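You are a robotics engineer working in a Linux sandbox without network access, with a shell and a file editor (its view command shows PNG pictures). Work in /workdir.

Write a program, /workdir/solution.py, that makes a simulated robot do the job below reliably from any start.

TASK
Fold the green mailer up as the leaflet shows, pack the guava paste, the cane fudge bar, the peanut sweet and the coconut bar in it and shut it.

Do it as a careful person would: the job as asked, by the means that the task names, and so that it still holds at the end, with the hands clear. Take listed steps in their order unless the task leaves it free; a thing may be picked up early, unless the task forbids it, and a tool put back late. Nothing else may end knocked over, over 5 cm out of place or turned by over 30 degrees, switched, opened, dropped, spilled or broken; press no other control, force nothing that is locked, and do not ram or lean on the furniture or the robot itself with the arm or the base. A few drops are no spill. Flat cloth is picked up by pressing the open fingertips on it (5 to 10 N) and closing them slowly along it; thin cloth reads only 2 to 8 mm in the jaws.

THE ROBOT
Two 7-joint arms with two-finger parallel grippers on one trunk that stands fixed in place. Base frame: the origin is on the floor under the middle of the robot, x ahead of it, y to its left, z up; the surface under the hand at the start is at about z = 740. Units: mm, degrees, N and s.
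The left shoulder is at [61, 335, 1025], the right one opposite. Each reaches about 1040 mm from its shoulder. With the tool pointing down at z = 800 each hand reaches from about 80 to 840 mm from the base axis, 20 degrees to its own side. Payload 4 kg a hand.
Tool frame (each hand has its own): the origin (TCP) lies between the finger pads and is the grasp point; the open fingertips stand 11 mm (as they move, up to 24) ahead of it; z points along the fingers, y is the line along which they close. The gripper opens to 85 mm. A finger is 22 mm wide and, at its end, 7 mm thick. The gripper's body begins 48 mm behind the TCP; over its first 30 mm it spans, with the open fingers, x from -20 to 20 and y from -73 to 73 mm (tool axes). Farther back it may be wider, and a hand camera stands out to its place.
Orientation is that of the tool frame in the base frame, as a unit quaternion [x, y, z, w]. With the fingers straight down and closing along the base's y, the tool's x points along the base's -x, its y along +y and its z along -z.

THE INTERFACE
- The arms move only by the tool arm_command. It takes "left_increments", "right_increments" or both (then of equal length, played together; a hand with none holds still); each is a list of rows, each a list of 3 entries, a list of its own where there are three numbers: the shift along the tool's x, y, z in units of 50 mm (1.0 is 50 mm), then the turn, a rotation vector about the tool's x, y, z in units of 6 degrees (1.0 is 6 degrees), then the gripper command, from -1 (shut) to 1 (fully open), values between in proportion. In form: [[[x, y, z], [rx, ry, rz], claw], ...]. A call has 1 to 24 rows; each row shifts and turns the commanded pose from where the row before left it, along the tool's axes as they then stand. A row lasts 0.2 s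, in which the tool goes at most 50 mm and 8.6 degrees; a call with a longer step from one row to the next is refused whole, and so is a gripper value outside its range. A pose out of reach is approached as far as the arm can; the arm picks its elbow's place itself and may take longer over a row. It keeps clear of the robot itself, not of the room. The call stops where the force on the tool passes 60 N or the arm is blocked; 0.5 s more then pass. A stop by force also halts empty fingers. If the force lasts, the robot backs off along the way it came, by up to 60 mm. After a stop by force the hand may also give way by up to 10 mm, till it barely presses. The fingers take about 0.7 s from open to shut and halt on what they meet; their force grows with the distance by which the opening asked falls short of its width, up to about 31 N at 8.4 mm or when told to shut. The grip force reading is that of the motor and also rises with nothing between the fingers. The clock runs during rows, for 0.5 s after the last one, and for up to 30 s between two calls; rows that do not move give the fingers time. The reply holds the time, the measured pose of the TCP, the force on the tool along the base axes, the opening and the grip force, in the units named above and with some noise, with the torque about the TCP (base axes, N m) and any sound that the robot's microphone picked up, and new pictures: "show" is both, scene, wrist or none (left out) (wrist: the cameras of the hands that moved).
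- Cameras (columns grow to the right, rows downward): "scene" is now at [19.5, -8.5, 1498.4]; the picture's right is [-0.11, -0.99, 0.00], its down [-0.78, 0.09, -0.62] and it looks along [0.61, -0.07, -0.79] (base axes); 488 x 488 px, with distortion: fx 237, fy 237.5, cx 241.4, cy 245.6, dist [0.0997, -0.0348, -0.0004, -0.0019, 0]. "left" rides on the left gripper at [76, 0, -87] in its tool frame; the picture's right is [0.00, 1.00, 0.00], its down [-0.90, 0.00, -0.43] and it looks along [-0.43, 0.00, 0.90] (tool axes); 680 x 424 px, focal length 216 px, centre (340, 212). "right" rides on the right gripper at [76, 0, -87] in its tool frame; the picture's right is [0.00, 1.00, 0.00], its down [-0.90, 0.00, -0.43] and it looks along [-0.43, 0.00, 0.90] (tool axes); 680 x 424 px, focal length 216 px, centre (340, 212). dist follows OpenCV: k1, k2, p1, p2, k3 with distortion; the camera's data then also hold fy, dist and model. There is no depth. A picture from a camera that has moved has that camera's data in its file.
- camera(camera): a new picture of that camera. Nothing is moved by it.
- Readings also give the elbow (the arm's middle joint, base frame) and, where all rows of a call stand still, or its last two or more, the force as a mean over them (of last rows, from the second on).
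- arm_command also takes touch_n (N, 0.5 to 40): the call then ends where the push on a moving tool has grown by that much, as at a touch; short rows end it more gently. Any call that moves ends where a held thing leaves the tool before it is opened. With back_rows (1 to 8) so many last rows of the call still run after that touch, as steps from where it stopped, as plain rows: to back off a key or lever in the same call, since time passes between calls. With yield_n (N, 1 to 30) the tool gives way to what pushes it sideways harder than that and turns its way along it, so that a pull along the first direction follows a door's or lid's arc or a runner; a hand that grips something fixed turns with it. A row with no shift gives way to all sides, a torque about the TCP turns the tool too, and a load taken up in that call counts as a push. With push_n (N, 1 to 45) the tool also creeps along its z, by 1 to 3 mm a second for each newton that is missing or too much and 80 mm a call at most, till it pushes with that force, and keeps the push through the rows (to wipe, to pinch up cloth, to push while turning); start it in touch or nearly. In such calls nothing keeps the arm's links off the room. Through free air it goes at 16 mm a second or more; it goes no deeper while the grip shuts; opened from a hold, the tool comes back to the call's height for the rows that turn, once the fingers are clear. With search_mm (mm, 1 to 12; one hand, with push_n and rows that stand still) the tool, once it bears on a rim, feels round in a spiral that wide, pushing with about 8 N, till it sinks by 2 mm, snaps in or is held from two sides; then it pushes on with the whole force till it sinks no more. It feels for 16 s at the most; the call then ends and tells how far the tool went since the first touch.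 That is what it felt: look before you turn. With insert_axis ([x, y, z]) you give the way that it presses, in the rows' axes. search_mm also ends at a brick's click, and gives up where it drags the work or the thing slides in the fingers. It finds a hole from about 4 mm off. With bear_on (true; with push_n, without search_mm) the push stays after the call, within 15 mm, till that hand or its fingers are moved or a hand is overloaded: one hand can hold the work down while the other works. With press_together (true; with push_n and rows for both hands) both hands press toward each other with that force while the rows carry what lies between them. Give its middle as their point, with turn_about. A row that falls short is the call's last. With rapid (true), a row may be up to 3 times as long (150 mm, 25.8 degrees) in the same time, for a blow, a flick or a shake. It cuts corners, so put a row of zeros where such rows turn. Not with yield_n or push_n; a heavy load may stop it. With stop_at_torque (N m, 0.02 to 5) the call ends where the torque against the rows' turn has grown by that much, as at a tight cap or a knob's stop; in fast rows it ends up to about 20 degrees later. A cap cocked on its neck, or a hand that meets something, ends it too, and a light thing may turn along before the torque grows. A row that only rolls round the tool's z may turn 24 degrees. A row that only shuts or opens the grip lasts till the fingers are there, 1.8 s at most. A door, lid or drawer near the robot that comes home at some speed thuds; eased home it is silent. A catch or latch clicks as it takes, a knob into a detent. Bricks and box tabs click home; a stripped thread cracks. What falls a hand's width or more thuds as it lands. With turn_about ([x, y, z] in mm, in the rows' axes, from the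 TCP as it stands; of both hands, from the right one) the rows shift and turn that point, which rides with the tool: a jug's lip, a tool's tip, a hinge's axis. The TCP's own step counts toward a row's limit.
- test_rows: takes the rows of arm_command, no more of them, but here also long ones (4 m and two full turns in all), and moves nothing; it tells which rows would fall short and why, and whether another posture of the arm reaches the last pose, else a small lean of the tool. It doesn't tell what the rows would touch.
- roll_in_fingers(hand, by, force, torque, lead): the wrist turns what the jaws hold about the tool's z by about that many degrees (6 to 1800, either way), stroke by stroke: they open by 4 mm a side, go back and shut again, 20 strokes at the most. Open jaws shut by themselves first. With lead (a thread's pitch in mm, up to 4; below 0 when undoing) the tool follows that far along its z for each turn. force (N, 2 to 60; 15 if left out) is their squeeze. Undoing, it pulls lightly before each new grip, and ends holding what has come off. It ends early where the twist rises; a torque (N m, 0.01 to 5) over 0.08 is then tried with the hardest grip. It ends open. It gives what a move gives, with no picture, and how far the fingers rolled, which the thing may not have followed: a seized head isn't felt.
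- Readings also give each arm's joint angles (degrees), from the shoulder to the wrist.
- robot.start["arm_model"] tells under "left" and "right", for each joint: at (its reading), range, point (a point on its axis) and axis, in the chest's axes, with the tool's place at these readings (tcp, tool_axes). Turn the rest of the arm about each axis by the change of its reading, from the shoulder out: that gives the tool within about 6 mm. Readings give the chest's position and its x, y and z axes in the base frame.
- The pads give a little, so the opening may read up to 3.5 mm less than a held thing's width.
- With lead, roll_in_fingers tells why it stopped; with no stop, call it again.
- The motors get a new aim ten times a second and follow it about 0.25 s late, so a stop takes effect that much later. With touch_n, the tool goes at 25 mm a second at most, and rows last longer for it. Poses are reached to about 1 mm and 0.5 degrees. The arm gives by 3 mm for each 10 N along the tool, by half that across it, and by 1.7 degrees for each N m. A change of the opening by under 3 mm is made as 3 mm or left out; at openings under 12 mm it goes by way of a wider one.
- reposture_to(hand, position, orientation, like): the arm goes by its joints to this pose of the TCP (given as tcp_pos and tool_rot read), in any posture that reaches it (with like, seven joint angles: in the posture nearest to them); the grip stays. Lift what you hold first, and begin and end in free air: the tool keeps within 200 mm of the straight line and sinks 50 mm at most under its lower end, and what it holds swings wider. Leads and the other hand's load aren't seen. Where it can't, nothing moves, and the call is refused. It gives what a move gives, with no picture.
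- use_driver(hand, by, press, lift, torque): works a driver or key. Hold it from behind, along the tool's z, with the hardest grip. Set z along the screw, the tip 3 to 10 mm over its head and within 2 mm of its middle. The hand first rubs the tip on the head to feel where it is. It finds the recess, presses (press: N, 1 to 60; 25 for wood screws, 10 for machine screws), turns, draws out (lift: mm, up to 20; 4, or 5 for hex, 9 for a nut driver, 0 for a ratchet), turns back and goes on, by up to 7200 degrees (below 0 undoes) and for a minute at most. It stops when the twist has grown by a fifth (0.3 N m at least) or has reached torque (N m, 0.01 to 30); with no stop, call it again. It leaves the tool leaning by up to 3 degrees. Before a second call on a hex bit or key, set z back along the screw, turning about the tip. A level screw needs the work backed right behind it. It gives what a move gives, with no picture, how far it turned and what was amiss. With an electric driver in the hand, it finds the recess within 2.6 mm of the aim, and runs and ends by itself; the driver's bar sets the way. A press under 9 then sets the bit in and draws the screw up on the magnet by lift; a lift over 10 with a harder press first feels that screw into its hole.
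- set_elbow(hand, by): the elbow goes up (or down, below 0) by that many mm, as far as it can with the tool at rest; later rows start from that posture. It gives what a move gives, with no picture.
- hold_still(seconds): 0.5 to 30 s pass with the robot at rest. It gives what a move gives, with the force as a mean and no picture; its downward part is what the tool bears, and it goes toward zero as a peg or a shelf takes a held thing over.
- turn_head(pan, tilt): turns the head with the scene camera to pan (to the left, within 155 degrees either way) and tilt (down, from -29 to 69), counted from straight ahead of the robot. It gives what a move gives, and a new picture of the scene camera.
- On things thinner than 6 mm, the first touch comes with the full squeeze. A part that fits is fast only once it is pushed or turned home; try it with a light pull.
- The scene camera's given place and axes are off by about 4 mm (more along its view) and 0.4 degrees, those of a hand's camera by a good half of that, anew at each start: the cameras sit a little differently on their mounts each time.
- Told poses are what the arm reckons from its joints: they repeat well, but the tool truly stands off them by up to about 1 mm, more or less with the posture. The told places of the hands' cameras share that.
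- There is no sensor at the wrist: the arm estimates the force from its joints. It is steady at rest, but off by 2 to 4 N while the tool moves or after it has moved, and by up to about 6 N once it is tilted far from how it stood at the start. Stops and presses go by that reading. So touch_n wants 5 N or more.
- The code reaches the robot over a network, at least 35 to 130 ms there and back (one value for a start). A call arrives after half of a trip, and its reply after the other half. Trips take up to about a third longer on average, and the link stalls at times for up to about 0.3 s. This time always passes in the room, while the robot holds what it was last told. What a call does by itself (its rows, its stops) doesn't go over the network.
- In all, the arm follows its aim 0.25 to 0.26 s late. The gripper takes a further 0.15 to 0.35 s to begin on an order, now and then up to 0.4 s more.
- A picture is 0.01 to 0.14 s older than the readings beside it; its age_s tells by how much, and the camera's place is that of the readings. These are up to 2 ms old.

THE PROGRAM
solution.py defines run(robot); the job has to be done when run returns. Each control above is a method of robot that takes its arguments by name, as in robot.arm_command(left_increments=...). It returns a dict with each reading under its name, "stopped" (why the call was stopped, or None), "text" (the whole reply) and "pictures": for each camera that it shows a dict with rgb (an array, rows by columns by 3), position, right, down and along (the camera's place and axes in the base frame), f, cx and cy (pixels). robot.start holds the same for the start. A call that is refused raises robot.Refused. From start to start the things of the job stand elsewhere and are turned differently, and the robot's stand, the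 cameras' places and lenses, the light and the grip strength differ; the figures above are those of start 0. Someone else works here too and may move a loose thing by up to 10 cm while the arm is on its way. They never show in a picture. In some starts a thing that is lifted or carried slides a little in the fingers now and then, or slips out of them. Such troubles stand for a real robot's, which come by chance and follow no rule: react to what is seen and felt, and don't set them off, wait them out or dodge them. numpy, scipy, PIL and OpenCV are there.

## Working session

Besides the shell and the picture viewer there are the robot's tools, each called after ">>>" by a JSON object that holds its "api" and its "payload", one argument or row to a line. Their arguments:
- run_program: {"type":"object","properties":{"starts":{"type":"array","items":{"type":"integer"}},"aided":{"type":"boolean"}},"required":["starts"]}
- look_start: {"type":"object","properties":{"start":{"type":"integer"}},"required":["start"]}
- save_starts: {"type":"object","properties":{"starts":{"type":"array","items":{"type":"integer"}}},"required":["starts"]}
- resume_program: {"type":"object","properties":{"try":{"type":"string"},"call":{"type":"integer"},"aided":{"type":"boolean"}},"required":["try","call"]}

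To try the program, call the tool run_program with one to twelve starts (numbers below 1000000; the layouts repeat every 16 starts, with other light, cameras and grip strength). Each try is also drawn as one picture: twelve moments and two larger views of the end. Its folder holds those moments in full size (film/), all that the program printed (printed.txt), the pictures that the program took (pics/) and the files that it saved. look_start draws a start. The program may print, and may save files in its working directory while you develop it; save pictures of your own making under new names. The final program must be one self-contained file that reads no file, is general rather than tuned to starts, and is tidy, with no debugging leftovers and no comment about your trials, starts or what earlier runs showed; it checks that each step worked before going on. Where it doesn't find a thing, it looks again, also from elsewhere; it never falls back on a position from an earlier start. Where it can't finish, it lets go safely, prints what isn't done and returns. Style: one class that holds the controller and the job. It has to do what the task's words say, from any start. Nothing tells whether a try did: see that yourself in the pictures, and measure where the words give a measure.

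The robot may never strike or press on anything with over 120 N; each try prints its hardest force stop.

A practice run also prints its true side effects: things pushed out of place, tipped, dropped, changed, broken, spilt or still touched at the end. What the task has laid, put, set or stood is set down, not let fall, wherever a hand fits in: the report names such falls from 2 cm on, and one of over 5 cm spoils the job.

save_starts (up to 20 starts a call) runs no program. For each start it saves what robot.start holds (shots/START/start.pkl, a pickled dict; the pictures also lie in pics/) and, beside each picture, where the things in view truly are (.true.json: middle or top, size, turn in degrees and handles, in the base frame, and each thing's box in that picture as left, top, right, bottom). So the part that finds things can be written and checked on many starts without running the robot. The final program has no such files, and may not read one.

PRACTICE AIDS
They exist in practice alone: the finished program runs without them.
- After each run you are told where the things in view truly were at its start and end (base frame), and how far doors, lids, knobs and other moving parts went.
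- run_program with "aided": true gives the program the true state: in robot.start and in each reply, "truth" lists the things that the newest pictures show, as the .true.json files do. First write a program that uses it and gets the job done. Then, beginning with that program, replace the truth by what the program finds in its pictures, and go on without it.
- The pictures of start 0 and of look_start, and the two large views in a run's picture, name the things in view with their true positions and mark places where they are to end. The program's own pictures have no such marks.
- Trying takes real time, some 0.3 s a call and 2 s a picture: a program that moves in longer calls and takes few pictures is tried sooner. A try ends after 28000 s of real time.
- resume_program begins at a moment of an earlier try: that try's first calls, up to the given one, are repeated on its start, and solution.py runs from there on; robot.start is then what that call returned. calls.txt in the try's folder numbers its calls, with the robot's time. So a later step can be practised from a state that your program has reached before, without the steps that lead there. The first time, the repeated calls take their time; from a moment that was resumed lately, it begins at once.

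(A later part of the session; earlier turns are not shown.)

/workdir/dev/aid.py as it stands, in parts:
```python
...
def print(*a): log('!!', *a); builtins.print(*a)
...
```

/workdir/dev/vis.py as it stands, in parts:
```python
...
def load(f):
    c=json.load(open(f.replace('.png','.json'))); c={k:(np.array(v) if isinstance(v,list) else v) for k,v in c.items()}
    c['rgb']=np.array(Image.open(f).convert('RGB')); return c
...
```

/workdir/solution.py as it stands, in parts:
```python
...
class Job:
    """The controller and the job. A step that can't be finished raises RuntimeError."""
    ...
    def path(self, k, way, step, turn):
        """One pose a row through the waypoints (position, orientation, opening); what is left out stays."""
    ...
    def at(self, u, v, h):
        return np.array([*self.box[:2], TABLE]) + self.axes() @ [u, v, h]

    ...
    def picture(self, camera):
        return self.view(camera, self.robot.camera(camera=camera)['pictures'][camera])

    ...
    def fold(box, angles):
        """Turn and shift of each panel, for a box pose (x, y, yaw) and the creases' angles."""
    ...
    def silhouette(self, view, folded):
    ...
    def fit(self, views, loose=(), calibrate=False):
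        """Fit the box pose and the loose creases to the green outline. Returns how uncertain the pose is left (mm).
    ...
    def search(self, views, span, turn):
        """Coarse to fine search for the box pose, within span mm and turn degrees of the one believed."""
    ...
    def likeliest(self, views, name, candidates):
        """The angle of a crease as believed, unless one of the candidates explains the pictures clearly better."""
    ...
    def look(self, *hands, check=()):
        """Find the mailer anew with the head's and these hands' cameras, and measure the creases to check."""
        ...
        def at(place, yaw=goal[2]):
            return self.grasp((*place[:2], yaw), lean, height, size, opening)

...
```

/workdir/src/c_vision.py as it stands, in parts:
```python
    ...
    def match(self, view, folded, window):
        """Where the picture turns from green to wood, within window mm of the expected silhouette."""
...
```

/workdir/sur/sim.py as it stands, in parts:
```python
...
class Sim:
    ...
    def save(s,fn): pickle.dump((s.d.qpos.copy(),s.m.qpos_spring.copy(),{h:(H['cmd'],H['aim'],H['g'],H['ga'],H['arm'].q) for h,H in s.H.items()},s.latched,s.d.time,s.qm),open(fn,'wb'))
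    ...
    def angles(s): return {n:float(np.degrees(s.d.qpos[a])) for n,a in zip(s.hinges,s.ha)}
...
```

View /workdir/tmp/m.png

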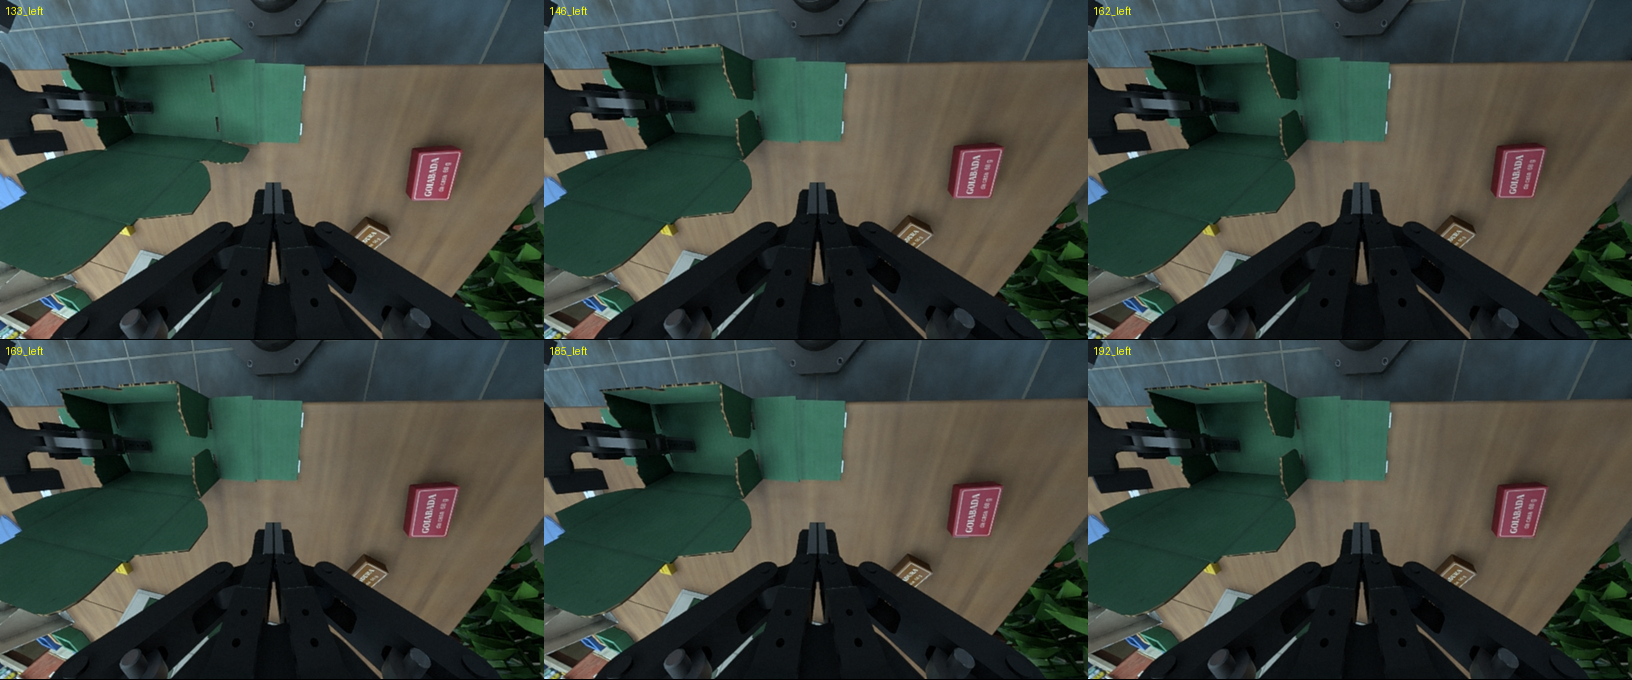

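```bash
cd /workdir && cat src/c_vision.py
```

```text
    # ---------------------------------------------------------------- pictures

    def picture(self, camera):
        return self.view(camera, self.robot.camera(camera=camera)['pictures'][camera])

    @staticmethod
    def view(camera, picture):
        """A picture with its camera's data and with what in it is green card and what is table."""
        rgb = np.asarray(picture['rgb'], np.float32)
        red, green, blue = cv2.split(cv2.GaussianBlur(rgb, (0, 0), 0.8))
        tint = (green - red) / (green + red + 12)
        wood = (tint < -0.04) & (red > blue + 14)
        return dict(camera=camera, rgb=rgb, place=np.array(picture['position'], float),
                    axes=np.array([picture['right'], picture['down'], picture['along']], float),
                    focal=np.array([picture['f'], picture.get('fy', picture['f'])], float),
                    centre=np.array([picture['cx'], picture['cy']]) - 0.5, lens=picture.get('dist'),
                    contrast=rgb[..., 1] - rgb[..., 0],
                    green=((tint > 0.06) & (green > blue + 2)).astype(np.float32),
                    wood=wood.astype(np.float32), table=np.median(rgb[wood] if wood.any() else rgb[0], 0))

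    def project(self, view, points, mount=None):
        """Pixels and depths of points. mount: how the camera sits off its told place (mm) and axes (degrees)."""
        mount = self.mount[view['camera']] if mount is None else mount
        local = ((points - view['place']) @ view['axes'].T - mount[:3]) @ cv2.Rodrigues(np.radians(mount[3:]))[0]
        depth = local[..., 2]
        x, y = np.moveaxis(np.clip(local[..., :2] / np.maximum(depth, 1)[..., None], -20, 20), -1, 0)
        if view['lens'] is not None:
            k1, k2, p1, p2, k3 = view['lens']
            r = np.minimum(x * x + y * y, 2.5)
            gain = 1 + r * (k1 + r * (k2 + r * k3))
            x, y = x * gain + 2 * p1 * x * y + p2 * (r + 2 * x * x), y * gain + p1 * (r + 2 * y * y) + 2 * p2 * x * y
        pixels = np.stack([x, y], -1) * view['focal'] + view['centre']
        return pixels, depth

    @staticmethod
    def read(image, pixels):
        """The image's values at an array (rows, columns, 2) of pixels, zero outside it."""
        return cv2.remap(image, pixels.astype(np.float32), None, cv2.INTER_LINEAR)

    def from_above(self, view, layer, xs, ys, height):
        """A layer of the view, laid on a level plane: rows along xs, columns along ys."""
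        grid = np.stack(np.broadcast_arrays(xs[:, None], ys[None], TABLE + height), -1)
        pixels, depth = self.project(view, grid)
        pixels[depth < 10] = -9
        return self.read(view[layer], pixels)

    # ---------------------------------------------------------------- finding the mailer

    @staticmethod
    def samples():
        """Points along the panels' outlines (panel, point, outward normal) and on their faces (panel, point)."""
        rim, face = [], []
        for index, (*_, outline) in enumerate(PANELS.values()):
            corners = np.array(outline, float)
            for a, b in zip(corners, np.roll(corners, -1, 0)):
                length = np.linalg.norm(b - a)
                normal = np.array([b[1] - a[1], a[0] - b[0]]) / length
                normal *= np.sign(normal @ (a - corners.mean(0)))
                count = int(length // 5) + 1
                rim += [(index, *(a + (b - a) * (i + 0.5) / count), 0, *normal, 0) for i in range(count)]
            contour = corners.astype(np.float32)
            face += [(index, u, v, 0) for u in range(-209, 212, 22) for v in range(-99, 269, 22)
                     if cv2.pointPolygonTest(contour, (u, v), True) > 2]
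        rim, face = np.array(rim), np.array(face, float)
        return (rim[:, 0].astype(int), rim[:, 1:4], rim[:, 4:]), (face[:, 0].astype(int), face[:, 1:])

    @staticmethod
    def fold(box, angles):
        """Turn and shift of each panel, for a box pose (x, y, yaw) and the creases' angles."""
        placed = {'base': (rot(UP, box[2]), np.array([box[0], box[1], TABLE + SKIN]))}
        for name, (parent, point, axis, _) in list(PANELS.items())[1:]:
            turn, shift = placed[parent]
            bend, point = rot([*axis, 0], angles[name]), np.array([*point, 0.0])
            placed[name] = turn @ bend, shift + turn @ (point - bend @ point)
        return [np.array(part) for part in zip(*placed.values())]

    def outline(self, folded, pick=slice(None)):
        """Points of the panels' outlines, and the outward normals there."""
        panel, point, normal = (part[pick] for part in self.rim)
        turn, shift = folded[0][panel], folded[1][panel]
        return np.einsum('nij,nj->ni', turn, point + 0.5 * normal) + shift, np.einsum('nij,nj->ni', turn, normal)

    def silhouette(self, view, folded):
        pixels, depth = self.project(view, self.outline(folded)[0])
        mask = np.zeros(view['green'].shape, np.uint8)
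        for index in range(len(PANELS)):
            corners = pixels[(self.rim[0] == index) & (depth > 10)]
            if len(corners) > 2:
                cv2.fillPoly(mask, [np.round(corners * 8).astype(np.int32)], 1, shift=3)
        return mask

    def match(self, view, folded, window):
        """Where the picture turns from green to wood, within window mm of the expected silhouette."""
        points, normals = self.outline(folded)
        pixels, depth = self.project(view, points)
        along = np.cross(folded[0][self.rim[0]][:, :, 2], normals)
        across = (self.project(view, points + along)[0] - pixels) @ [[0, 1], [-1, 0]]
        across /= np.linalg.norm(across, axis=1)[:, None] + 1e-9
        across *= np.sign(np.sum(across * (self.project(view, points + normals)[0] - pixels), 1))[:, None]
        covered = self.read(self.silhouette(view, folded), pixels[:, None] + across[:, None] * [[-2.5], [2], [4]])
        pick = np.flatnonzero((depth > 40) & (covered[:, 0] > 0) & (covered[:, 1:].max(1) == 0))
        if not len(pick):
            return pick, pixels[pick], across[pick], depth[pick]
        pixels, across, scale = pixels[pick], across[pick], depth[pick] / view['focal'][0]
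        offsets = np.arange(-30, 30.1, 0.5)
        line = pixels[:, None] + across[:, None] * offsets[:, None]
        inside = np.float32([[0, 1, 1, 1, 1, 0, 0, 0, 0, 0, 0, 0, 0]]) / 4
        contrast = self.read(view['contrast'], line)
        step = cv2.filter2D(contrast, -1, np.float32([[1, 2, 3, 3, 2, 0, -2, -3, -3, -2, -1]]) / 11)
        clear = ((cv2.filter2D(self.read(view['green'], line), -1, inside) > 0.6)
                 & (cv2.filter2D(self.read(view['wood'], line), -1, inside[:, ::-1]) > 0.6))
        far = np.abs(offsets) / np.clip(window / scale, 2, 26)[:, None]
        peak = (step >= np.roll(step, 1, 1)) & (step > np.roll(step, -1, 1))
        score = step * (clear & peak & (far < 1)) * (1 - 0.5 * far)
        rows = np.flatnonzero(score.max(1) > 8)
        best = score.argmax(1)[rows]
        before, at, after = (step[rows, best + i] for i in (-1, 0, 1))
        offset = offsets[best] + 0.25 * (before - after) / (before - 2 * at + after)
        return pick[rows], pixels[rows] + across[rows] * offset[:, None], across[rows], scale[rows]

    def fit(self, views, loose=(), calibrate=False):
        """Fit the box pose and the loose creases to the green outline. Returns how uncertain the pose is left (mm).

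        To calibrate is to fit the cameras' mounts as well, adding to what earlier pictures told of them.
        """
        cameras = CAMERAS if calibrate else ()
        spread = np.r_[10, 10, 5, [6] * len(loose), np.repeat([MOUNT_SPREAD[camera] for camera in cameras], 3)]
        prior = np.r_[self.box, [self.angles[name] for name in loose],
                      np.ravel([self.mount[camera] for camera in cameras])]
        known = block_diag(np.eye(3 + len(loose)), *[self.mount_certainty] * calibrate)

        def unpack(x):
            mounts = dict(zip(cameras, x[3 + len(loose):].reshape(-1, 6)))
            return x[:3], {**self.angles, **dict(zip(loose, x[3:]))}, {**self.mount, **mounts}

        def misses(x):
            box, angles, mounts = unpack(x)
            folded, parts = self.fold(box, angles), []
            for view, (pick, seen, across, scale) in zip(views, matches):
                pixels = self.project(view, self.outline(folded, pick)[0], mounts[view['camera']])[0]
                parts.append(np.sum((pixels - seen) * across, 1) * scale / np.hypot(0.6, 0.4 * scale))
            return np.concatenate(parts)

        x = prior.copy()
        for window in (14, 8, 5, 3):
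            box, angles, self.mount = unpack(x)
            matches = [self.match(view, self.fold(box, angles), window) for view in views]
            miss = misses(x)
            slope = np.array([(misses(x + 0.01 * spread * unit) - miss) / 0.01 for unit in np.eye(len(x))]).T
            change = np.zeros(len(x))
            for softness in np.geomspace(window, window / 3, 6):
                weight = 0.25 / (1 + ((miss + slope @ change) / softness) ** 2) ** 2
                normal = slope.T @ (slope * weight[:, None]) + known
                change = -np.linalg.solve(normal, slope.T @ (weight * miss) + known @ ((x - prior) / spread))
            x += change * spread
        self.box, self.angles, self.mount = unpack(x)
        variance = np.linalg.inv(normal)
        if calibrate:
            self.mount_certainty = np.linalg.inv(variance[-18:, -18:])
        return np.max(np.sqrt(np.diag(variance))[:3] * spread[:3] * [1, 1, 2])

    def cover(self, views, boxes):
        """For each box pose, the shares of the card's area that the views show as green and as wood."""
        turn, shift = self.fold(np.zeros(3), self.angles)
        panel, point = self.face
        u, v, z = (np.einsum('nij,nj->ni', turn[panel], point) + shift[panel]).T
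        x, y, yaw = np.asarray(boxes).T[:, :, None]
        x, y = x + u * cosd(yaw) - v * sind(yaw), y + u * sind(yaw) + v * cosd(yaw)
        points = np.stack(np.broadcast_arrays(x, y, z), -1)
        shares = np.zeros((2, len(points)))
        for view in views:
            pixels, depth = self.project(view, points)
            pixels[depth < 10] = -9
            shares += [self.read(view[layer], pixels).mean(1) for layer in ('green', 'wood')]
        return shares / len(views)

    def search(self, views, span, turn):
        """Coarse to fine search for the box pose, within span mm and turn degrees of the one believed."""
        for shift_step, turn_step in ((span / 6, min(8, turn / 3)), (span / 24, 2.5), (2.5, 1)):
            shifts = np.arange(-span, span + 0.1, shift_step)
            grid = np.stack(np.meshgrid(shifts, shifts, np.arange(-turn, turn + 0.1, turn_step)), -1).reshape(-1, 3)
            green, wood = self.cover(views, self.box + grid)
            self.box = self.box + grid[np.argmax(green - wood - 1e-5 * np.abs(grid).sum(1))]
            span, turn = shift_step * 1.25, turn_step * 1.25

    def likeliest(self, views, name, candidates):
        """The angle of a crease as believed, unless one of the candidates explains the pictures clearly better."""
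        values = []
        for view in views:
            pixel_area = (np.linalg.norm(view['place'] - self.at(0, 0, 30)) / view['focal'][0]) ** 2
            value = 1.4 * view['green'] - 0.6 * view['wood'] - 0.4
            values.append(value * min(pixel_area, 3))
        candidates, scores = [self.angles[name], *candidates], []
        for angle in candidates:
            folded = self.fold(self.box, {**self.angles, name: angle})
            scores.append(sum(value[self.silhouette(view, folded) > 0].sum() for view, value in zip(views, values)))
        scores[0] += 400
        return candidates[int(np.argmax(scores))]

    def look(self, *hands, check=()):
        """Find the mailer anew with the head's and these hands' cameras, and measure the creases to check."""
        views = [self.picture(camera) for camera in ('scene', *(HANDS[k] for k in hands))]
        loose = [name for name, angle in self.angles.items() if name in ('front', 'back', 'lid') and angle > 20]
        if self.angles['back'] > 20:
            loose = list(dict.fromkeys([*loose, 'lid', ('wing', 1), ('wing', -1)]))
        start, fits = (self.box, self.angles), []
        for turn in (0, 40, 180):
            self.box, self.angles = start[0], dict(start[1])
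            if turn:
                self.search(views, 132, turn)
            if not fits or self.off(fits[0][2]) > 7:
                doubt = self.fit(views, loose)
                for name in check:
                    self.angles[name] = self.likeliest(views, name, range(-10, 101, 10))
                if check:
                    doubt = self.fit(views, loose)
                green, wood = self.cover(views[1:], [self.box])[:, 0]  # the arms are in the head camera's way
                clear = doubt < 3 and green > 0.2 and wood < (0.35 if self.packed else 0.12) * green
                fits.append((clear, green - wood - 0.04 * bool(turn), self.box, self.angles))
            clear, _, self.box, self.angles = max(fits, key=lambda fit: fit[:2])
            if clear and turn:
                if not any(self.angles.values()):
                    self.fit(views, calibrate=True)
                return
        self.box, self.angles = start
        raise RuntimeError('the mailer is not seen clearly')
```

```bash
cd /workdir && cat src/a_head.py; cat src/d_vision2.py
```

```text
"""Fold the green mailer, pack the four sweets in it and shut it.

Box coordinates: u runs along the mailer's long side, v from its front wall to its lid and h up from the
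table. A hand, and the side of the box that it works on, is k = 1 (right) or k = -1 (left).
"""
import cv2
import numpy as np
from scipy.linalg import block_diag
from scipy.optimize import minimize
from scipy.spatial.transform import Rotation

HANDS = {1: 'right', -1: 'left'}
CAMERAS = ('scene', 'left', 'right')
MOUNT_SPREAD = {'scene': (4, 0.4), 'left': (2.3, 0.25), 'right': (2.3, 0.25)}  # mm and degrees
TABLE = 740.0
UP = np.array([0.0, 0.0, 1.0])
DOWN = np.diag([-1.0, 1.0, -1.0])  # fingers down, closing along y, camera toward the robot
ELBOW_OUT = [-35, 38, -75, 88, 35, 84, 138]  # joint angles to start work from
ELBOW_OUT_CAMERA_IN = [-25, 70, -92, 65, 68, 97, 40]
SHOULDER = np.array([61, 335, 1025])
WRIST = 310  # from the TCP back to the wrist
ARM = 705  # from the shoulder to the wrist, nearly stretched
SKIN = 1.25  # half the card's thickness
TIP = 24.2  # the shut fingertips stand this far ahead of the TCP
CREASE_TIME = 16  # seconds that a wall is held overbent, so that it springs back to upright
HALF_SHUT = 56  # the lid's angle while the tuck flap is folded
SHUT_HEIGHT = 55.5  # of the shut lid near its front edge
PIVOT = (0, 48)  # the middle of the flat blank
WORK_ZONE = [(-245, 245, 15, 122), (0, 290, 122, 232)]  # the table that the hands need while they fold

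# The hand as balls (x, y, z, radius) in its tool frame, and the open box as blocks (middle, half size).
HAND_SHAPE = [(0, 0, -100, 55), (0, 0, -170, 58), (0, 0, -245, 58), (0, 0, -320, 60),
              (78, 0, -98, 34), (-42, 0, -100, 28),
              *[(x, side * y, z, radius) for side in (1, -1)
                for x, y, z, radius in ((58, 25, -158, 42), (0, 50, -66, 36), (0, 48, -28, 28))]]
OPEN_BOX = [((0, 0, 0), (97, 60, 60)), ((0, 55, 0), (131, 15, 160)), ((0, 55, 0), (80, 22, 218))]

# The die-cut blank. Panel: (parent, point on its crease, axis of the crease, outline).
PANELS = {
    'base': (None, None, None, [(-93, -54), (93, -54), (93, 54), (-93, 54)]),
    'front': ('base', (0, -54), (-1, 0), [(-89.5, -111.5), (89.5, -111.5), (89.5, -54), (-89.5, -54)]),
    'back': ('base', (0, 54), (1, 0), [(-89.5, 54), (89.5, 54), (89.5, 112), (-89.5, 112)]),
    'lid': ('back', (0, 112), (1, 0), [(-83, 112), (83, 112), (83, 217), (-83, 217)]),
    'tuck': ('lid', (0, 217), (1, 0), [(-77.5, 217), (77.5, 217), (77.5, 249), (71.5, 261.5), (58, 268),
                                       (-58, 268), (-71.5, 261.5), (-77.5, 249)]),
}
EAR = [(89.5, 57), (136, 57), (139, 61), (139, 93), (114.5, 107.5), (89.5, 109)]
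SIDE = {
    'front ear': ('front', 89.5, [(u, -v) for u, v in EAR]),
    'back ear': ('back', 89.5, EAR),
    'outer': ('base', 93, [(93, -55), (151, -55), (151, 55), (93, 55)]),
    'top': ('outer', 151, [(151, -51), (158, -51), (158, 51), (151, 51)]),
    'inner': ('top', 158, [(158, -51), (213.5, -48), (213.5, 48), (158, 51)]),
    'wing': ('lid', 83, [(83, 113), (98, 119), (110, 129), (122.5, 144), (130.5, 159), (130.5, 192), (83, 209.5)]),
}
PANELS.update({(name, k): ((parent, k) if parent in SIDE else parent, (crease * k, 0), (0, -k),
                           [(u * k, v) for u, v in outline])
               for k in HANDS for name, (parent, crease, outline) in SIDE.items()})
LID = ('lid', 'tuck', ('wing', 1), ('wing', -1))

# Sweet: length, width, height, whether its wrapper is dark with light print, and the ranges of its top's
# redness (log r/g) and yellowness (log gg/rb) against the table's. In glare a sweet can pass for one that
# comes later in this list.
SWEETS = {
    'guava paste': (66, 40, 20, True, (0.0, 3.0), (-3.0, -0.3)),
    'cane fudge bar': (64, 38, 20, True, (-0.17, 0.17), (-0.22, 0.35)),
    'peanut sweet': (58, 38, 18, False, (-0.35, 0.12), (0.07, 3.0)),
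    'coconut bar': (68, 34, 18, False, (-0.45, -0.13), (-0.15, 0.1)),
}


def sind(angle):
    return np.sin(np.radians(angle))


def cosd(angle):
    return np.cos(np.radians(angle))


def wrap(angle, period=360):
    return (angle + period / 2) % period - period / 2


def rot(axis, angle):
    """Matrix of a turn by angle degrees about axis."""
    return cv2.Rodrigues(np.asarray(axis, float) * np.radians(angle) / np.linalg.norm(axis))[0]


def reach(opening):
    """How far the fingertips stand ahead of the TCP at this opening."""
    return np.sqrt(57.5 ** 2 - (opening / 2 - 5.5) ** 2) - 33


class Job:
    """The controller and the job. A step that can't be finished raises RuntimeError."""

    def __init__(self, robot):
        self.robot = robot
        self.state = robot.start
        self.aim = {k: self.pose(k) for k in HANDS}
        self.grip = {k: min(85.0, self.width(k)) for k in HANDS}
        self.mount = {camera: np.zeros(6) for camera in CAMERAS}
        self.mount_certainty = np.eye(18)
        self.box = np.zeros(3)
        self.angles = dict.fromkeys(PANELS, 0.0)
        self.rim, self.face = self.samples()
        self.sweets = {}
        self.packed = []
        self.piles = dict.fromkeys((-1, 1), 2 * SKIN)
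        self.edge = None
        self.table_views = []
        self.clicks = 0
        self.working = 1

    def pose(self, k):
        hand = HANDS[k]
        return (np.array(self.state[hand + '_tcp_pos'], float),
                Rotation.from_quat(self.state[hand + '_tool_rot']).as_matrix())

    def width(self, k):
        return float(self.state[HANDS[k] + '_gripper_width'])

    # ---------------------------------------------------------------- finding the sweets and the table's edge

    @staticmethod
    def wrapper(name, points, blur):
        """The light parts of a sweet's top at points in its own plane, less their mean, and which points count."""
        length, width, _, printed = SWEETS[name][:4]
        a, b = points[..., 0], points[..., 1]

        def block(half_length, half_width, offset=0.0):
            return 0.5 - 0.5 * np.tanh(np.maximum(np.abs(a) - half_length, np.abs(b - offset) - half_width) / blur)

        model, used = block(length / 2, width / 2), block(length / 2 + 7, width / 2 + 7) > 0.5
        if printed:
            model = (block(length / 2 - 2.2, width / 2 - 2.2) - block(length / 2 - 3.4, width / 2 - 3.4)
                     + 0.55 * block(25, 3.3, 3) + 0.4 * block(19, 2, -9.3))
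            used = block(length / 2 + 1, width / 2 + 1) > 0.5
        return used * (model - model[used].mean()), used

    def tops(self, view, name, centre, span, step, floor):
        """The level of a sweet's top seen from above: its xs and ys, its log colours and its light parts."""
        height, printed = SWEETS[name][2:4]
        xs, ys = (c + np.arange(-s, s + 0.1) for c, s in zip(centre, span))
        top = np.log(self.from_above(view, 'rgb', xs, ys, floor + height) + 10)
        light = cv2.GaussianBlur(top[..., 1], (0, 0), 1)
        if printed:
            light = cv2.morphologyEx(light, cv2.MORPH_TOPHAT, cv2.getStructuringElement(cv2.MORPH_ELLIPSE, (15, 15)))
            light *= 0.7 / (0.15 + cv2.blur(cv2.dilate(light, np.ones((15, 15))), (9, 9)))
        return xs[::step], ys[::step], top[::step, ::step], light[::step, ::step]

    def spot(self, view, name, centre, span, floor=0.0):
        """How well (0 to 1) the best match for a sweet within span of centre fits, and its pose (x, y, yaw)."""
        printed, *ranges = SWEETS[name][3:]
        xs, ys, top, light = self.tops(view, name, centre, np.add(span, 46), 2, floor)
        fitting = cv2.erode(cv2.blur(top.max(2), (3, 3)), np.ones((11, 11))) > np.log(42)
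        tint = (cv2.blur(top, (13, 13)) - np.log(view['table'] + 10)) @ [[1, -1], [-1, 2], [0, -1]]
        for values, (low, high) in zip(np.moveaxis(tint, -1, 0), ranges):
            fitting &= (low < values) & (values < high)
        places = np.stack(np.meshgrid(xs, ys, indexing='ij'), -1)
        if self.angles['outer', 1] and not floor:  # what lies in the box is not on the table
            fitting &= (np.abs((places - self.box[:2]) @ self.axes()[:2, :2]) > (103, 64)).any(-1)
        for other in list(SWEETS)[:list(SWEETS).index(name)]:
            if self.sweets.get(other) is not None:
                fitting &= np.linalg.norm(places - self.sweets[other][:2], axis=-1) > 20
        grid = np.stack(np.meshgrid(*[np.arange(-46, 47, 2.0)] * 2, indexing='ij'), -1)
        yaws, scores = np.arange(0, 360 if printed else 180, 10), []
        for yaw in yaws:
            model, used = self.wrapper(name, grid @ rot(UP, yaw)[:2, :2], 2.0)
            mean, square, product = (cv2.filter2D(image, -1, kernel.astype(np.float32)) for image, kernel in
                                     ((light, used / used.sum()), (light ** 2, used / used.sum()), (light, model)))
            spread = np.sqrt((square - mean ** 2 + 0.04 ** 2) * used.sum() * np.sum(model ** 2))
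            scores.append(fitting * product / spread)
        scores, found = np.array(scores)[:, 23:-23, 23:-23], [(0.0, None)]
        for _ in range(20):
            turn, i, j = np.unravel_index(np.argmax(scores), scores.shape)
            if scores[turn, i, j] < 0.3:
                break
            score, pose = self.settle(view, name, np.array([xs[i + 23], ys[j + 23], yaws[turn]]), floor)
            if fitting[np.abs(xs - pose[0]).argmin(), np.abs(ys - pose[1]).argmin()]:
                found.append((score, pose))
            alike = np.abs(wrap(yaws - yaws[turn])) <= (90 if printed else 180)
            scores[alike, max(0, i - 12):i + 13, max(0, j - 12):j + 13] = 0
        return max(found, key=lambda match: match[0])

    def settle(self, view, name, pose, floor):
        """Refine a sweet's pose; its match is that of the worst fitting half of its top."""
        light = self.tops(view, name, pose[:2], (60, 60), 1, floor)[3]
        grid = np.stack(np.meshgrid(np.arange(-41, 41.1), np.arange(-27, 27.1)), -1)
        model, used = self.wrapper(name, grid, 1.6)

        def likeness(change, part):
            seen = self.read(light, (grid @ rot(UP, pose[2] + change[2])[:2, :2].T + change[:2] + 60)[..., ::-1])[part]
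            return np.mean((seen - seen.mean()) * model[part]) / np.sqrt((seen.var() + 0.04 ** 2) * model[part].var())

        change = minimize(lambda change: -likeness(change, used), np.zeros(3), method='Nelder-Mead', options=dict(
            initial_simplex=np.vstack([np.zeros(3), np.diag([1.5, 1.5, 4])]), xatol=0.1)).x
        halves = [used & (side * grid[..., i] > 0) for i in (0, 1) for side in (1, -1)]
        return min(likeness(change, half) for half in halves), pose + change

    def sight(self, views, name, centre, span, floor=0.0):
        """The pose of a sweet in the view that shows it best, or None."""
        score, pose = max((self.spot(view, name, centre, span, floor) for view in views), key=lambda match: match[0])
        return pose if score > (0.42 if SWEETS[name][3] else 0.6) else None

    def find_edge(self, views):
        """The table's front edge as x at y = 0 and its slope dx/dy, or None."""
        xs, ys = np.arange(300.0, 600), np.arange(-320.0, 321, 8)
        points = []
        for view in views:
            rgb = cv2.blur(self.from_above(view, 'rgb', xs, ys, 0), (1, 3))
            redness = (rgb[..., 0] - rgb[..., 2]) * (rgb[..., 0] > rgb[..., 1])
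            wood = cv2.blur(self.from_above(view, 'wood', xs, ys, 0), (1, 25))
            shown = self.from_above({**view, 'all': np.ones_like(view['wood'])}, 'all', xs, ys, 0) > 0.99
            bare = cv2.dilate(self.from_above(view, 'green', xs, ys, 0), np.ones((15, 1))) == 0
            step = np.roll(redness, -3, 0) - np.roll(redness, 3, 0)
            step *= (np.roll(wood, -16, 0) > 0.9) & np.roll(shown, 6, 0) & bare
            step[:8] = step[-30:] = 0
            step = cv2.GaussianBlur(step, (1, 7), 0)
            points += [(xs[step[:, j].argmax()], y) for j, y in enumerate(ys) if step[:, j].max() > 15]
        if len(points) < 20:
            return None
        x, y = np.array(points).T
        slopes = np.arange(-0.15, 0.15, 0.01)
        near = max((np.abs(x - x0 - slope * y) < 2.5 for slope in slopes for x0 in xs[::2]), key=np.sum)
        return np.polyfit(y[near], x[near], 1)[::-1] if near.sum() >= 20 else None
```

```bash
cd /workdir && cat runs/048_start148/pics/146_left.json | head -c 900; echo; ls tmp/*.py dev/*.py | tr '\n' ' '; cat src/b_motion.py
```

```text
{"position": [432.2, 246.8, 982.9], "right": [-0.0129, 0.9656, -0.2597], "down": [0.9013, 0.1238, 0.4153], "along": [0.4331, -0.2287, -0.8718], "f": 215.5, "cx": 340.0, "cy": 212.0, "age_s": 0.045}
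dev/aid.py dev/core.py dev/e1.py dev/e2.py dev/e3.py dev/e4.py dev/e5.py dev/e6.py dev/e7.py dev/e8.py dev/lib.py dev/lk.py dev/r1.py dev/r2.py dev/r3.py dev/r4.py dev/r5.py dev/r6.py dev/r7.py dev/r8.py dev/steps.py dev/tv.py dev/vis.py tmp/feas.py tmp/fp.py tmp/fp2.py tmp/g1.py tmp/ik1.py tmp/lib2.py tmp/mont33.py tmp/mp.py tmp/nr.py tmp/o.py tmp/o134.py tmp/off.py tmp/p.py tmp/p2.py tmp/p3.py tmp/p4.py tmp/p5.py tmp/p6.py tmp/rep.py tmp/sc.py tmp/slips.py tmp/solution_034.py tmp/solution_043.py tmp/st134.py tmp/t1.py tmp/t10.py tmp/t11.py tmp/t2.py tmp/t20.py tmp/t21.py tmp/t22.py tmp/t23.py tmp/t24.py tmp/t25.py tmp/t26.py tmp/t27.py tmp/t3.py tmp/t30.py tmp/t31.py tmp/t32.py tmp/t4.py tmp/t5.py tmp/t6.py tmp/t7.py tmp/t8.py tmp/t9.py tmp/tab.py tmp/z.py     # ---------------------------------------------------------------- moving

    def note(self, reply):
        self.state = reply
        self.clicks += reply['text'].count('click')

    def path(self, k, way, step, turn):
        """One pose a row through the waypoints (position, orientation, opening); what is left out stays."""
        now, poses = (*self.aim[k], self.grip[k]), []
        for point in way:
            goal = [old if new is None else new for old, new in zip(now, (*point, None, None))]
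            shift = np.asarray(goal[0], float) - now[0]
            twist = Rotation.from_matrix(now[1].T @ goal[1]).as_rotvec()
            count = int(max(np.linalg.norm(shift) / step, np.degrees(np.linalg.norm(twist)) / turn) - 1e-6) + 1
            poses += [(now[0] + shift * i / count, now[1] @ cv2.Rodrigues(twist * i / count)[0], goal[2])
                      for i in range(1, count + 1)]
            now = poses[-1]
        return poses or [now]

    def row(self, k, position, orientation, opening):
        last_position, last_orientation = self.aim[k]
        self.aim[k], self.grip[k] = (position, orientation), opening
        return [(last_orientation.T @ (position - last_position) / 50).round(6).tolist(),
                (Rotation.from_matrix(last_orientation.T @ orientation).as_rotvec(degrees=True) / 6).round(6).tolist(),
                float(np.clip(opening / 42.5 - 1, -1, 1))]

    def move_both(self, ways, step=45, turn=8, rest=0, loaded=False, **options):
        """Play each hand's waypoints together, step mm and turn degrees a row, then rest so many rows.

        Returns False where a touch ended the move or, in a loaded move, the load left the fingers.
        """
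        paths = {k: self.path(k, way, step, turn) for k, way in ways.items()}
        count = max(map(len, paths.values())) + rest
        paths = {k: poses + poses[-1:] * (count - len(poses)) for k, poses in paths.items()}
        for first in range(0, count, 24):
            rows = {HANDS[k] + '_increments': [self.row(k, *pose) for pose in poses[first:first + 24]]
                    for k, poses in paths.items()}
            self.note(self.robot.arm_command(**rows, **options))
            stopped, text = self.state['stopped'], self.state['text']
            if not stopped and 'short by' not in text:
                continue
            aimed, self.aim = self.aim, {k: self.pose(k) for k in HANDS}
            if stopped and 'held thing' in text and not loaded:
                done = first + int(text.split('in row ')[1].split()[0].strip(':,')) - 1
                rest_of_way = {k: paths[k][done:] if k in paths else [aimed[k]] for k in HANDS}
                return self.move_both(rest_of_way, max(step, 25), turn, **options)
            if stopped and ('held thing' in text or 'touch_n' in options):
                return False
            raise RuntimeError(stopped or 'a pose is out of reach')
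        return True

    def move(self, k, *way, **options):
        self.working = k
        return self.move_both({k: way}, **options)

    def wait(self, seconds):
        self.note(self.robot.hold_still(seconds=seconds))

    def raised(self, k, by):
        return (self.aim[k][0] + UP * by,)

    def drawn_back(self, k, by):
        return (self.aim[k][0] - self.aim[k][1][:, 2] * by,)

    def reposture(self, k, orientation, like):
        """Turn the hand and bring its arm's joints near to like: where it is or, failing that, a little aside."""
        start = self.aim[k][0]
        for aside in ((0, 0, 0), (60, 0, 0), (0, -60 * k, 40), (-40, -30 * k, 60), (70, -80 * k, 0)):
            if any(aside):
                self.move(k, (start + aside,))
            try:
                self.state = self.robot.reposture_to(hand=HANDS[k], position=(start + aside).tolist(), like=like,
                                                     orientation=Rotation.from_matrix(orientation).as_quat().tolist())
            except self.robot.Refused:
                continue
            self.aim[k] = start + aside, orientation
            return
        raise RuntimeError('the arm finds no way to its working posture')

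    def go_home(self):
        """Both hands high over the table's sides, fingers down, each arm with its elbow out and its wrist unwound."""
        self.move_both({k: [self.raised(k, max(0, TABLE + 200 - self.aim[k][0][2])),
                            (np.array([520, -330 * k, 1070]),)] for k in HANDS})
        for k in HANDS:
            self.reposture(k, DOWN, ELBOW_OUT)

    def withdraw(self):
        """Let go and bring the hands clear: first the working one, while the other still holds the box."""
        for k in (self.working, -self.working):
            opening = min(85, max(self.grip[k], self.width(k) + 22)) if self.width(k) > 1.5 else None
            self.move(k, (*self.pose(k), opening), step=8, rest=4)
            self.move(k, self.raised(k, 3))
            self.move(k, self.drawn_back(k, 90), step=15)
        self.go_home()

    # ---------------------------------------------------------------- poses in box coordinates

    def axes(self):
        return rot(UP, self.box[2])

    def at(self, u, v, h):
        return np.array([*self.box[:2], TABLE]) + self.axes() @ [u, v, h]

    def local(self, k):
        return self.axes().T @ (self.pose(k)[0] - self.at(0, 0, 0))

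    def shifted(self, k, u, v, h):
        return (self.aim[k][0] + self.axes() @ [u, v, h],)

    def lean(self, k, tilt=0, toward=0, yaw=0):
        """Fingers down and closing along u, the wrist leaning by tilt toward an azimuth (0 outward, 90 the lid)."""
        axis = [-sind(toward), k * cosd(toward), 0]
        return self.axes() @ rot(axis, tilt) @ rot(UP, 90 + k * yaw) @ DOWN

    def tip_at(self, u, v, h, orientation, opening=0):
        """The waypoint that puts the middle of the fingertips at a point."""
        return self.at(u, v, h) - orientation[:, 2] * reach(opening), orientation, opening

    def touch(self, point, into, orientation):
        """The waypoint at which the shut fingertips touch the plane through point, going along into."""
        normal = self.axes() @ into
        x, y, z = orientation.T @ normal
        proud = 11 * abs(x) + max(7 * abs(y), 12 * abs(y) - 6 * z)
        return self.at(*point) - orientation[:, 2] * TIP - normal * proud, orientation, 0

    def perch(self, k):
        """The waypoint beside the box from which the hand's camera looks down on it."""
        return self.tip_at(215 * k, 50, 135, self.lean(k, 15))
```

```bash
cd /workdir && cat > tmp/t40.py <<'EOF'
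import sys, json, numpy as np, cv2, types
sys.path.insert(0,'.')
from PIL import Image
import solution as S
D='runs/048_start148/pics/'
def pic(n):
    p=json.load(open(D+n+'.json')); p['rgb']=np.array(Image.open(D+n+'.png').convert('RGB')); return p
class R:
    start={f'{h}_{a}':v for h in ('left','right') for a,v in (('tcp_pos',[0,0,0]),('tool_rot',[0,1,0,0]),('gripper_width',0))}
    def __init__(s): s.m={}
    def camera(s,camera): return {'pictures':{camera:pic(s.m[camera])}}
r=R(); J=S.Job(r)
J.box=np.array([461,4,-89.]); J.angles.update(back=85,front=86); J.angles['back ear',1]=90; J.angles['front ear',1]=90
names=[('back ear',-1),('front ear',-1)]
def lk(views,name,cands):
    values=[]
    for view in views:
        pa=(np.linalg.norm(view['place']-J.at(0,0,30))/view['focal'][0])**2
        values.append((1.4*view['green']-0.6*view['wood']-0.4)*min(pa,3))
    out=[]
    for a in [J.angles[name],*cands]:
        f=J.fold(J.box,{**J.angles,name:a})
        out.append([v[J.silhouette(w,f)>0].sum() for w,v in zip(views,values)])
    out=np.array(out); print(name, (out-out[0]).T.round(0))
    return S.Job.likeliest(J,views,name,cands)
J.likeliest=lk
r.m=dict(scene='132_scene',left='133_left'); J.look(-1); print(J.box,{k:round(v) for k,v in J.angles.items() if v})
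for s,l in (('145_scene','146_left'),('168_scene','169_left')):
    for n in names: J.angles[n]=90
    r.m=dict(scene=s,left=l); J.look(-1,check=names); print(J.box,{k:round(v) for k,v in J.angles.items() if v})
out=[]
for cam in ('scene','left'):
    v=J.picture(cam); im=v['rgb'].astype(np.uint8).copy()
    g=im.copy(); g[v['green']>0]=(0,255,0); g[v['wood']>0]=(255,150,0)
    m=J.silhouette(v,J.fold(J.box,J.angles)); c=cv2.findContours(m,cv2.RETR_LIST,cv2.CHAIN_APPROX_NONE)[0]
    cv2.drawContours(im,c,-1,(255,0,0),1); cv2.drawContours(g,c,-1,(255,0,0),1)
    if cam=='scene': im,g=[cv2.resize(a[190:330,160:330],(680,560),interpolation=cv2.INTER_NEAREST) for a in (im,g)]
    out.append(np.hstack([im,g]))
Image.fromarray(np.vstack(out)).save('tmp/m.png')
EOF
python3 tmp/t40.py
```

```text
[463.91051939   7.70930597 -89.26545813] {'front': 86, 'back': 78, 'lid': -1, ('front ear', 1): 90, ('back ear', 1): 90, ('wing', -1): -1}
('back ear', -1) [[    0.  -294.  -273.  -252.  -228.  -189.  -153.  -123.   -84.   -60.
    -27.     0.    16.]
 [    0. -1393. -1089.  -650.  -376.  -172.   -12.     3.     4.     2.
      0.     0.    -3.]]
('front ear', -1) [[  0.  -7.   0.   0.   0.   0.   0.   0.   0.   0.   0.   0.   0.]
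 [  0. 657. 929. 189. -25. -25. -25. -20. -13. -11.  -2.   0.   0.]]
('back ear', -1) [[    0.  -291.  -273.  -249.  -228.  -189.  -153.  -123.   -84.   -60.
    -27.     0.    16.]
 [    0. -1399. -1081.  -635.  -374.  -170.   -13.     4.     5.     2.
      0.     0.    -3.]]
('front ear', -1) [[  0.  -6.   0.   0.   0.   0.   0.   0.   0.   0.   0.   0.   0.]
 [  0. 632. 934. 183. -25. -25. -25. -18. -11.  -4.  -2.   0.   0.]]
[464.61302194   7.93880066 -89.12522392] {'front': 86, 'back': 76, 'lid': 2, ('front ear', 1): 90, ('back ear', 1): 90, ('back ear', -1): 90, ('wing', -1): -1}
('back ear', -1) [[    0.  -300.  -276.  -255.  -231.  -198.  -159.  -126.   -93.   -66.
    -33.     0.     8.]
 [    0. -1427. -1107.  -682.  -380.  -178.   -32.     0.     0.     0.
      0.     0.     0.]]
('front ear', -1) [[  0.  -8.   0.   0.   0.   0.   0.   0.   0.   0.   0.   0.   0.]
 [  0. 654. 936. 167. -33. -33. -31. -31. -18. -16.  -2.   0.   2.]]
('back ear', -1) [[    0.  -300.  -276.  -255.  -231.  -195.  -159.  -126.   -93.   -66.
    -33.     0.     8.]
 [    0. -1430. -1113.  -687.  -384.  -183.   -32.     0.     0.     0.
      0.     0.     0.]]
('front ear', -1) [[  0.  -8.   0.   0.   0.   0.   0.   0.   0.   0.   0.   0.   0.]
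 [  0. 658. 936. 164. -33. -33. -31. -31. -18. -18.  -2.   0.   2.]]
[464.70605776   8.52311525 -89.14074955] {'front': 86, 'back': 76, 'lid': 1, ('front ear', 1): 90, ('back ear', 1): 90, ('back ear', -1): 90, ('wing', -1): 0}
```

View /workdir/tmp/m.png

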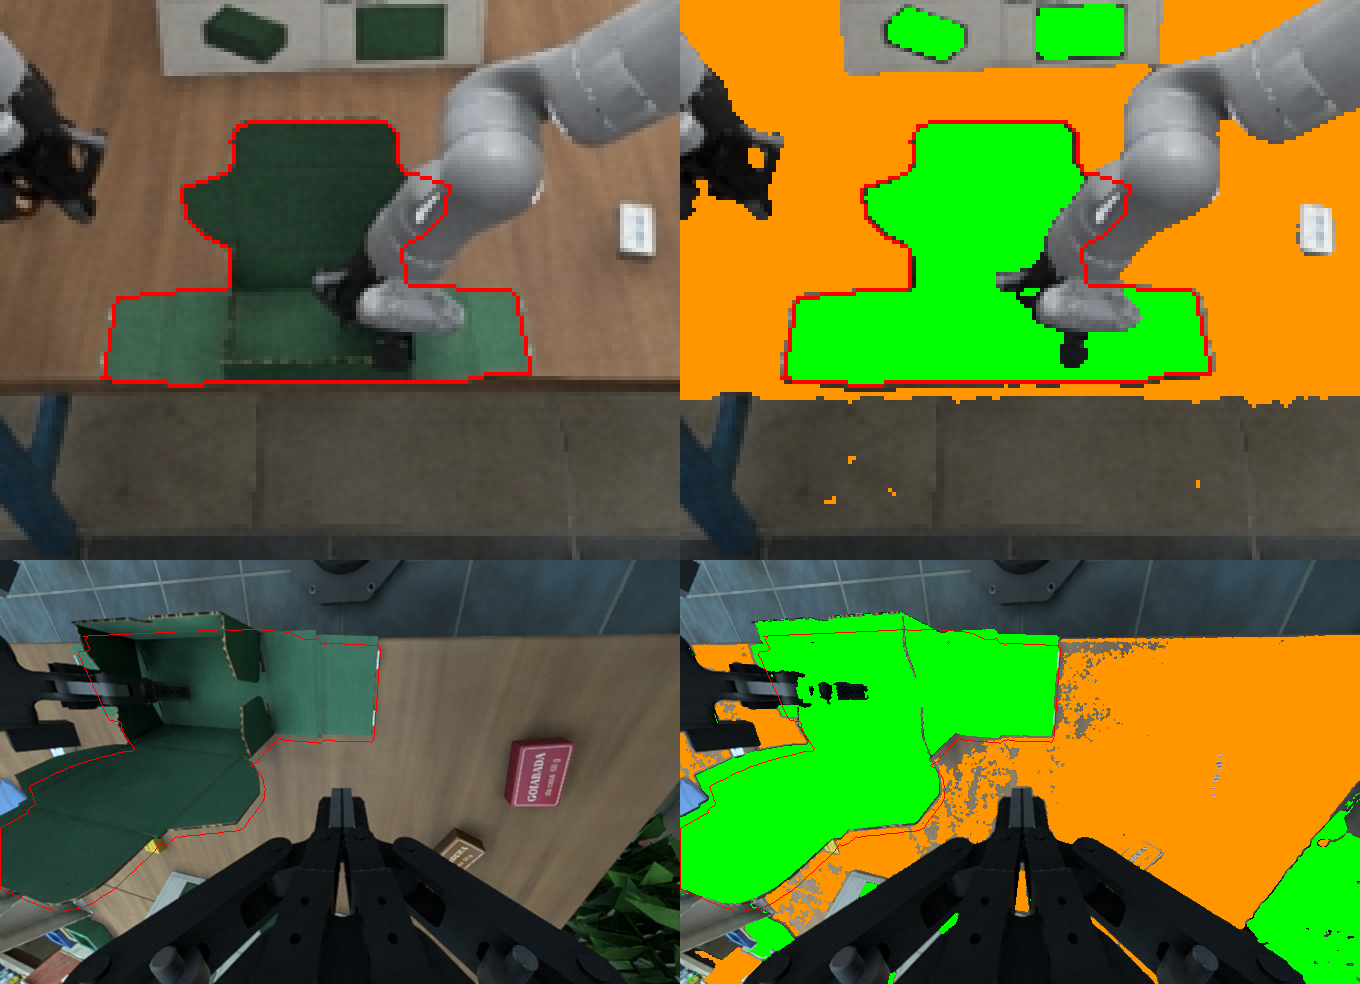

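```bash
cd /workdir && ls runs/048_start148/pics/*.png | xargs -n1 basename | tr '\n' ' '; cat > tmp/t41.py <<'EOF'
import sys, json, glob, os, numpy as np, cv2
sys.path.insert(0,'.')
from PIL import Image
import solution as S
def setup(run):
    D=f'runs/{run}/pics/'
    names=sorted(os.path.basename(f)[:-4] for f in glob.glob(D+'*.png'))
    def pic(n):
        p=json.load(open(D+n+'.json')); p['rgb']=np.array(Image.open(D+n+'.png').convert('RGB')); return p
    class R:
        start={f'{h}_{a}':v for h in ('left','right') for a,v in (('tcp_pos',[0,0,0]),('tool_rot',[0,1,0,0]),('gripper_width',0))}
        def __init__(s): s.m={}
        def camera(s,camera): return {'pictures':{camera:pic(s.m[camera])}}
    r=R(); J=S.Job(r)
    # groups of consecutive pictures starting with scene
    groups=[]; last=-9
    for n in names:
        i,c=n.split('_'); i=int(i)
        if i==0: continue
        if c=='scene' or i!=last+1 or c in groups[-1]: groups.append({})
        groups[-1][c]=n; last=i
    full=[g for g in groups if len(g)==3]
    views=[J.view(c,pic(g[c])) for g in full[:2] for c in S.CAMERAS]
    J.box=np.array([610.,0,0]); J.search(views,220,180); J.fit(views); J.fit(views,calibrate=True)
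    return r,J,groups,pic
if __name__=='__main__':
    r,J,groups,pic=setup('048_start148')
    print(J.box,{k:v.round(1) for k,v in J.mount.items()})
    for g in groups: print(list(g.values()))
EOF
python3 tmp/t41.py
```

```text
000_left.png 000_right.png 000_scene.png 001_scene.png 007_scene.png 008_left.png 009_right.png 013_scene.png 014_left.png 015_right.png 020_scene.png 021_right.png 022_left.png 027_left.png 030_left.png 045_scene.png 046_right.png 047_left.png 050_scene.png 051_right.png 052_left.png 056_scene.png 057_right.png 058_left.png 062_scene.png 063_right.png 064_left.png 067_scene.png 068_right.png 069_left.png 075_scene.png 076_right.png 077_left.png 094_scene.png 095_right.png 112_scene.png 113_right.png 125_scene.png 126_right.png 132_scene.png 133_left.png 145_scene.png 146_left.png 161_scene.png 162_left.png 168_scene.png 169_left.png 184_scene.png 185_left.png 191_scene.png 192_left.png [542.81025578 -28.29084475 -93.68456092] {'scene': array([ 2.6,  0.8,  4.9, -0.1,  0.1,  0. ]), 'left': array([-0. ,  0.1, -0.1, -0. ,  0. ,  0. ]), 'right': array([ 3.3, -0.5, -1.7,  0.2,  0. ,  0.1])}
['001_scene']
['007_scene', '008_left', '009_right']
['013_scene', '014_left', '015_right']
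['020_scene', '021_right', '022_left']
['027_left']
['030_left']
['045_scene', '046_right', '047_left']
['050_scene', '051_right', '052_left']
['056_scene', '057_right', '058_left']
['062_scene', '063_right', '064_left']
['067_scene', '068_right', '069_left']
['075_scene', '076_right', '077_left']
['094_scene', '095_right']
['112_scene', '113_right']
['125_scene', '126_right']
['132_scene', '133_left']
['145_scene', '146_left']
['161_scene', '162_left']
['168_scene', '169_left']
['184_scene', '185_left']
['191_scene', '192_left']
```

```bash
cd /workdir && cat > tmp/t42.py <<'EOF'
import sys; sys.path.insert(0,'tmp')
from t41 import *
r,J,groups,pic=setup('048_start148')
out=[]
for n in ('008_left','014_left','009_right'):
    v=J.view(n.split('_')[1],pic(n)); im=v['rgb'].astype(np.uint8).copy()
    g=im.copy(); g[v['green']>0]=(0,255,0); g[v['wood']>0]=(255,150,0)
    m=J.silhouette(v,J.fold(J.box,J.angles)); c=cv2.findContours(m,cv2.RETR_LIST,cv2.CHAIN_APPROX_NONE)[0]
    cv2.drawContours(im,c,-1,(255,0,0),1); cv2.drawContours(g,c,-1,(255,0,0),1)
    print(n,len(J.match(v,J.fold(J.box,J.angles),8)[0]),v['table'])
    out.append(np.hstack([im,g]))
Image.fromarray(np.vstack(out)).save('tmp/m.png')
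EOF
python3 tmp/t42.py
```

```text
008_left 0 [121. 107.  88.]
014_left 0 [112.  99.  81.]
009_right 297 [137. 107.  83.]
```

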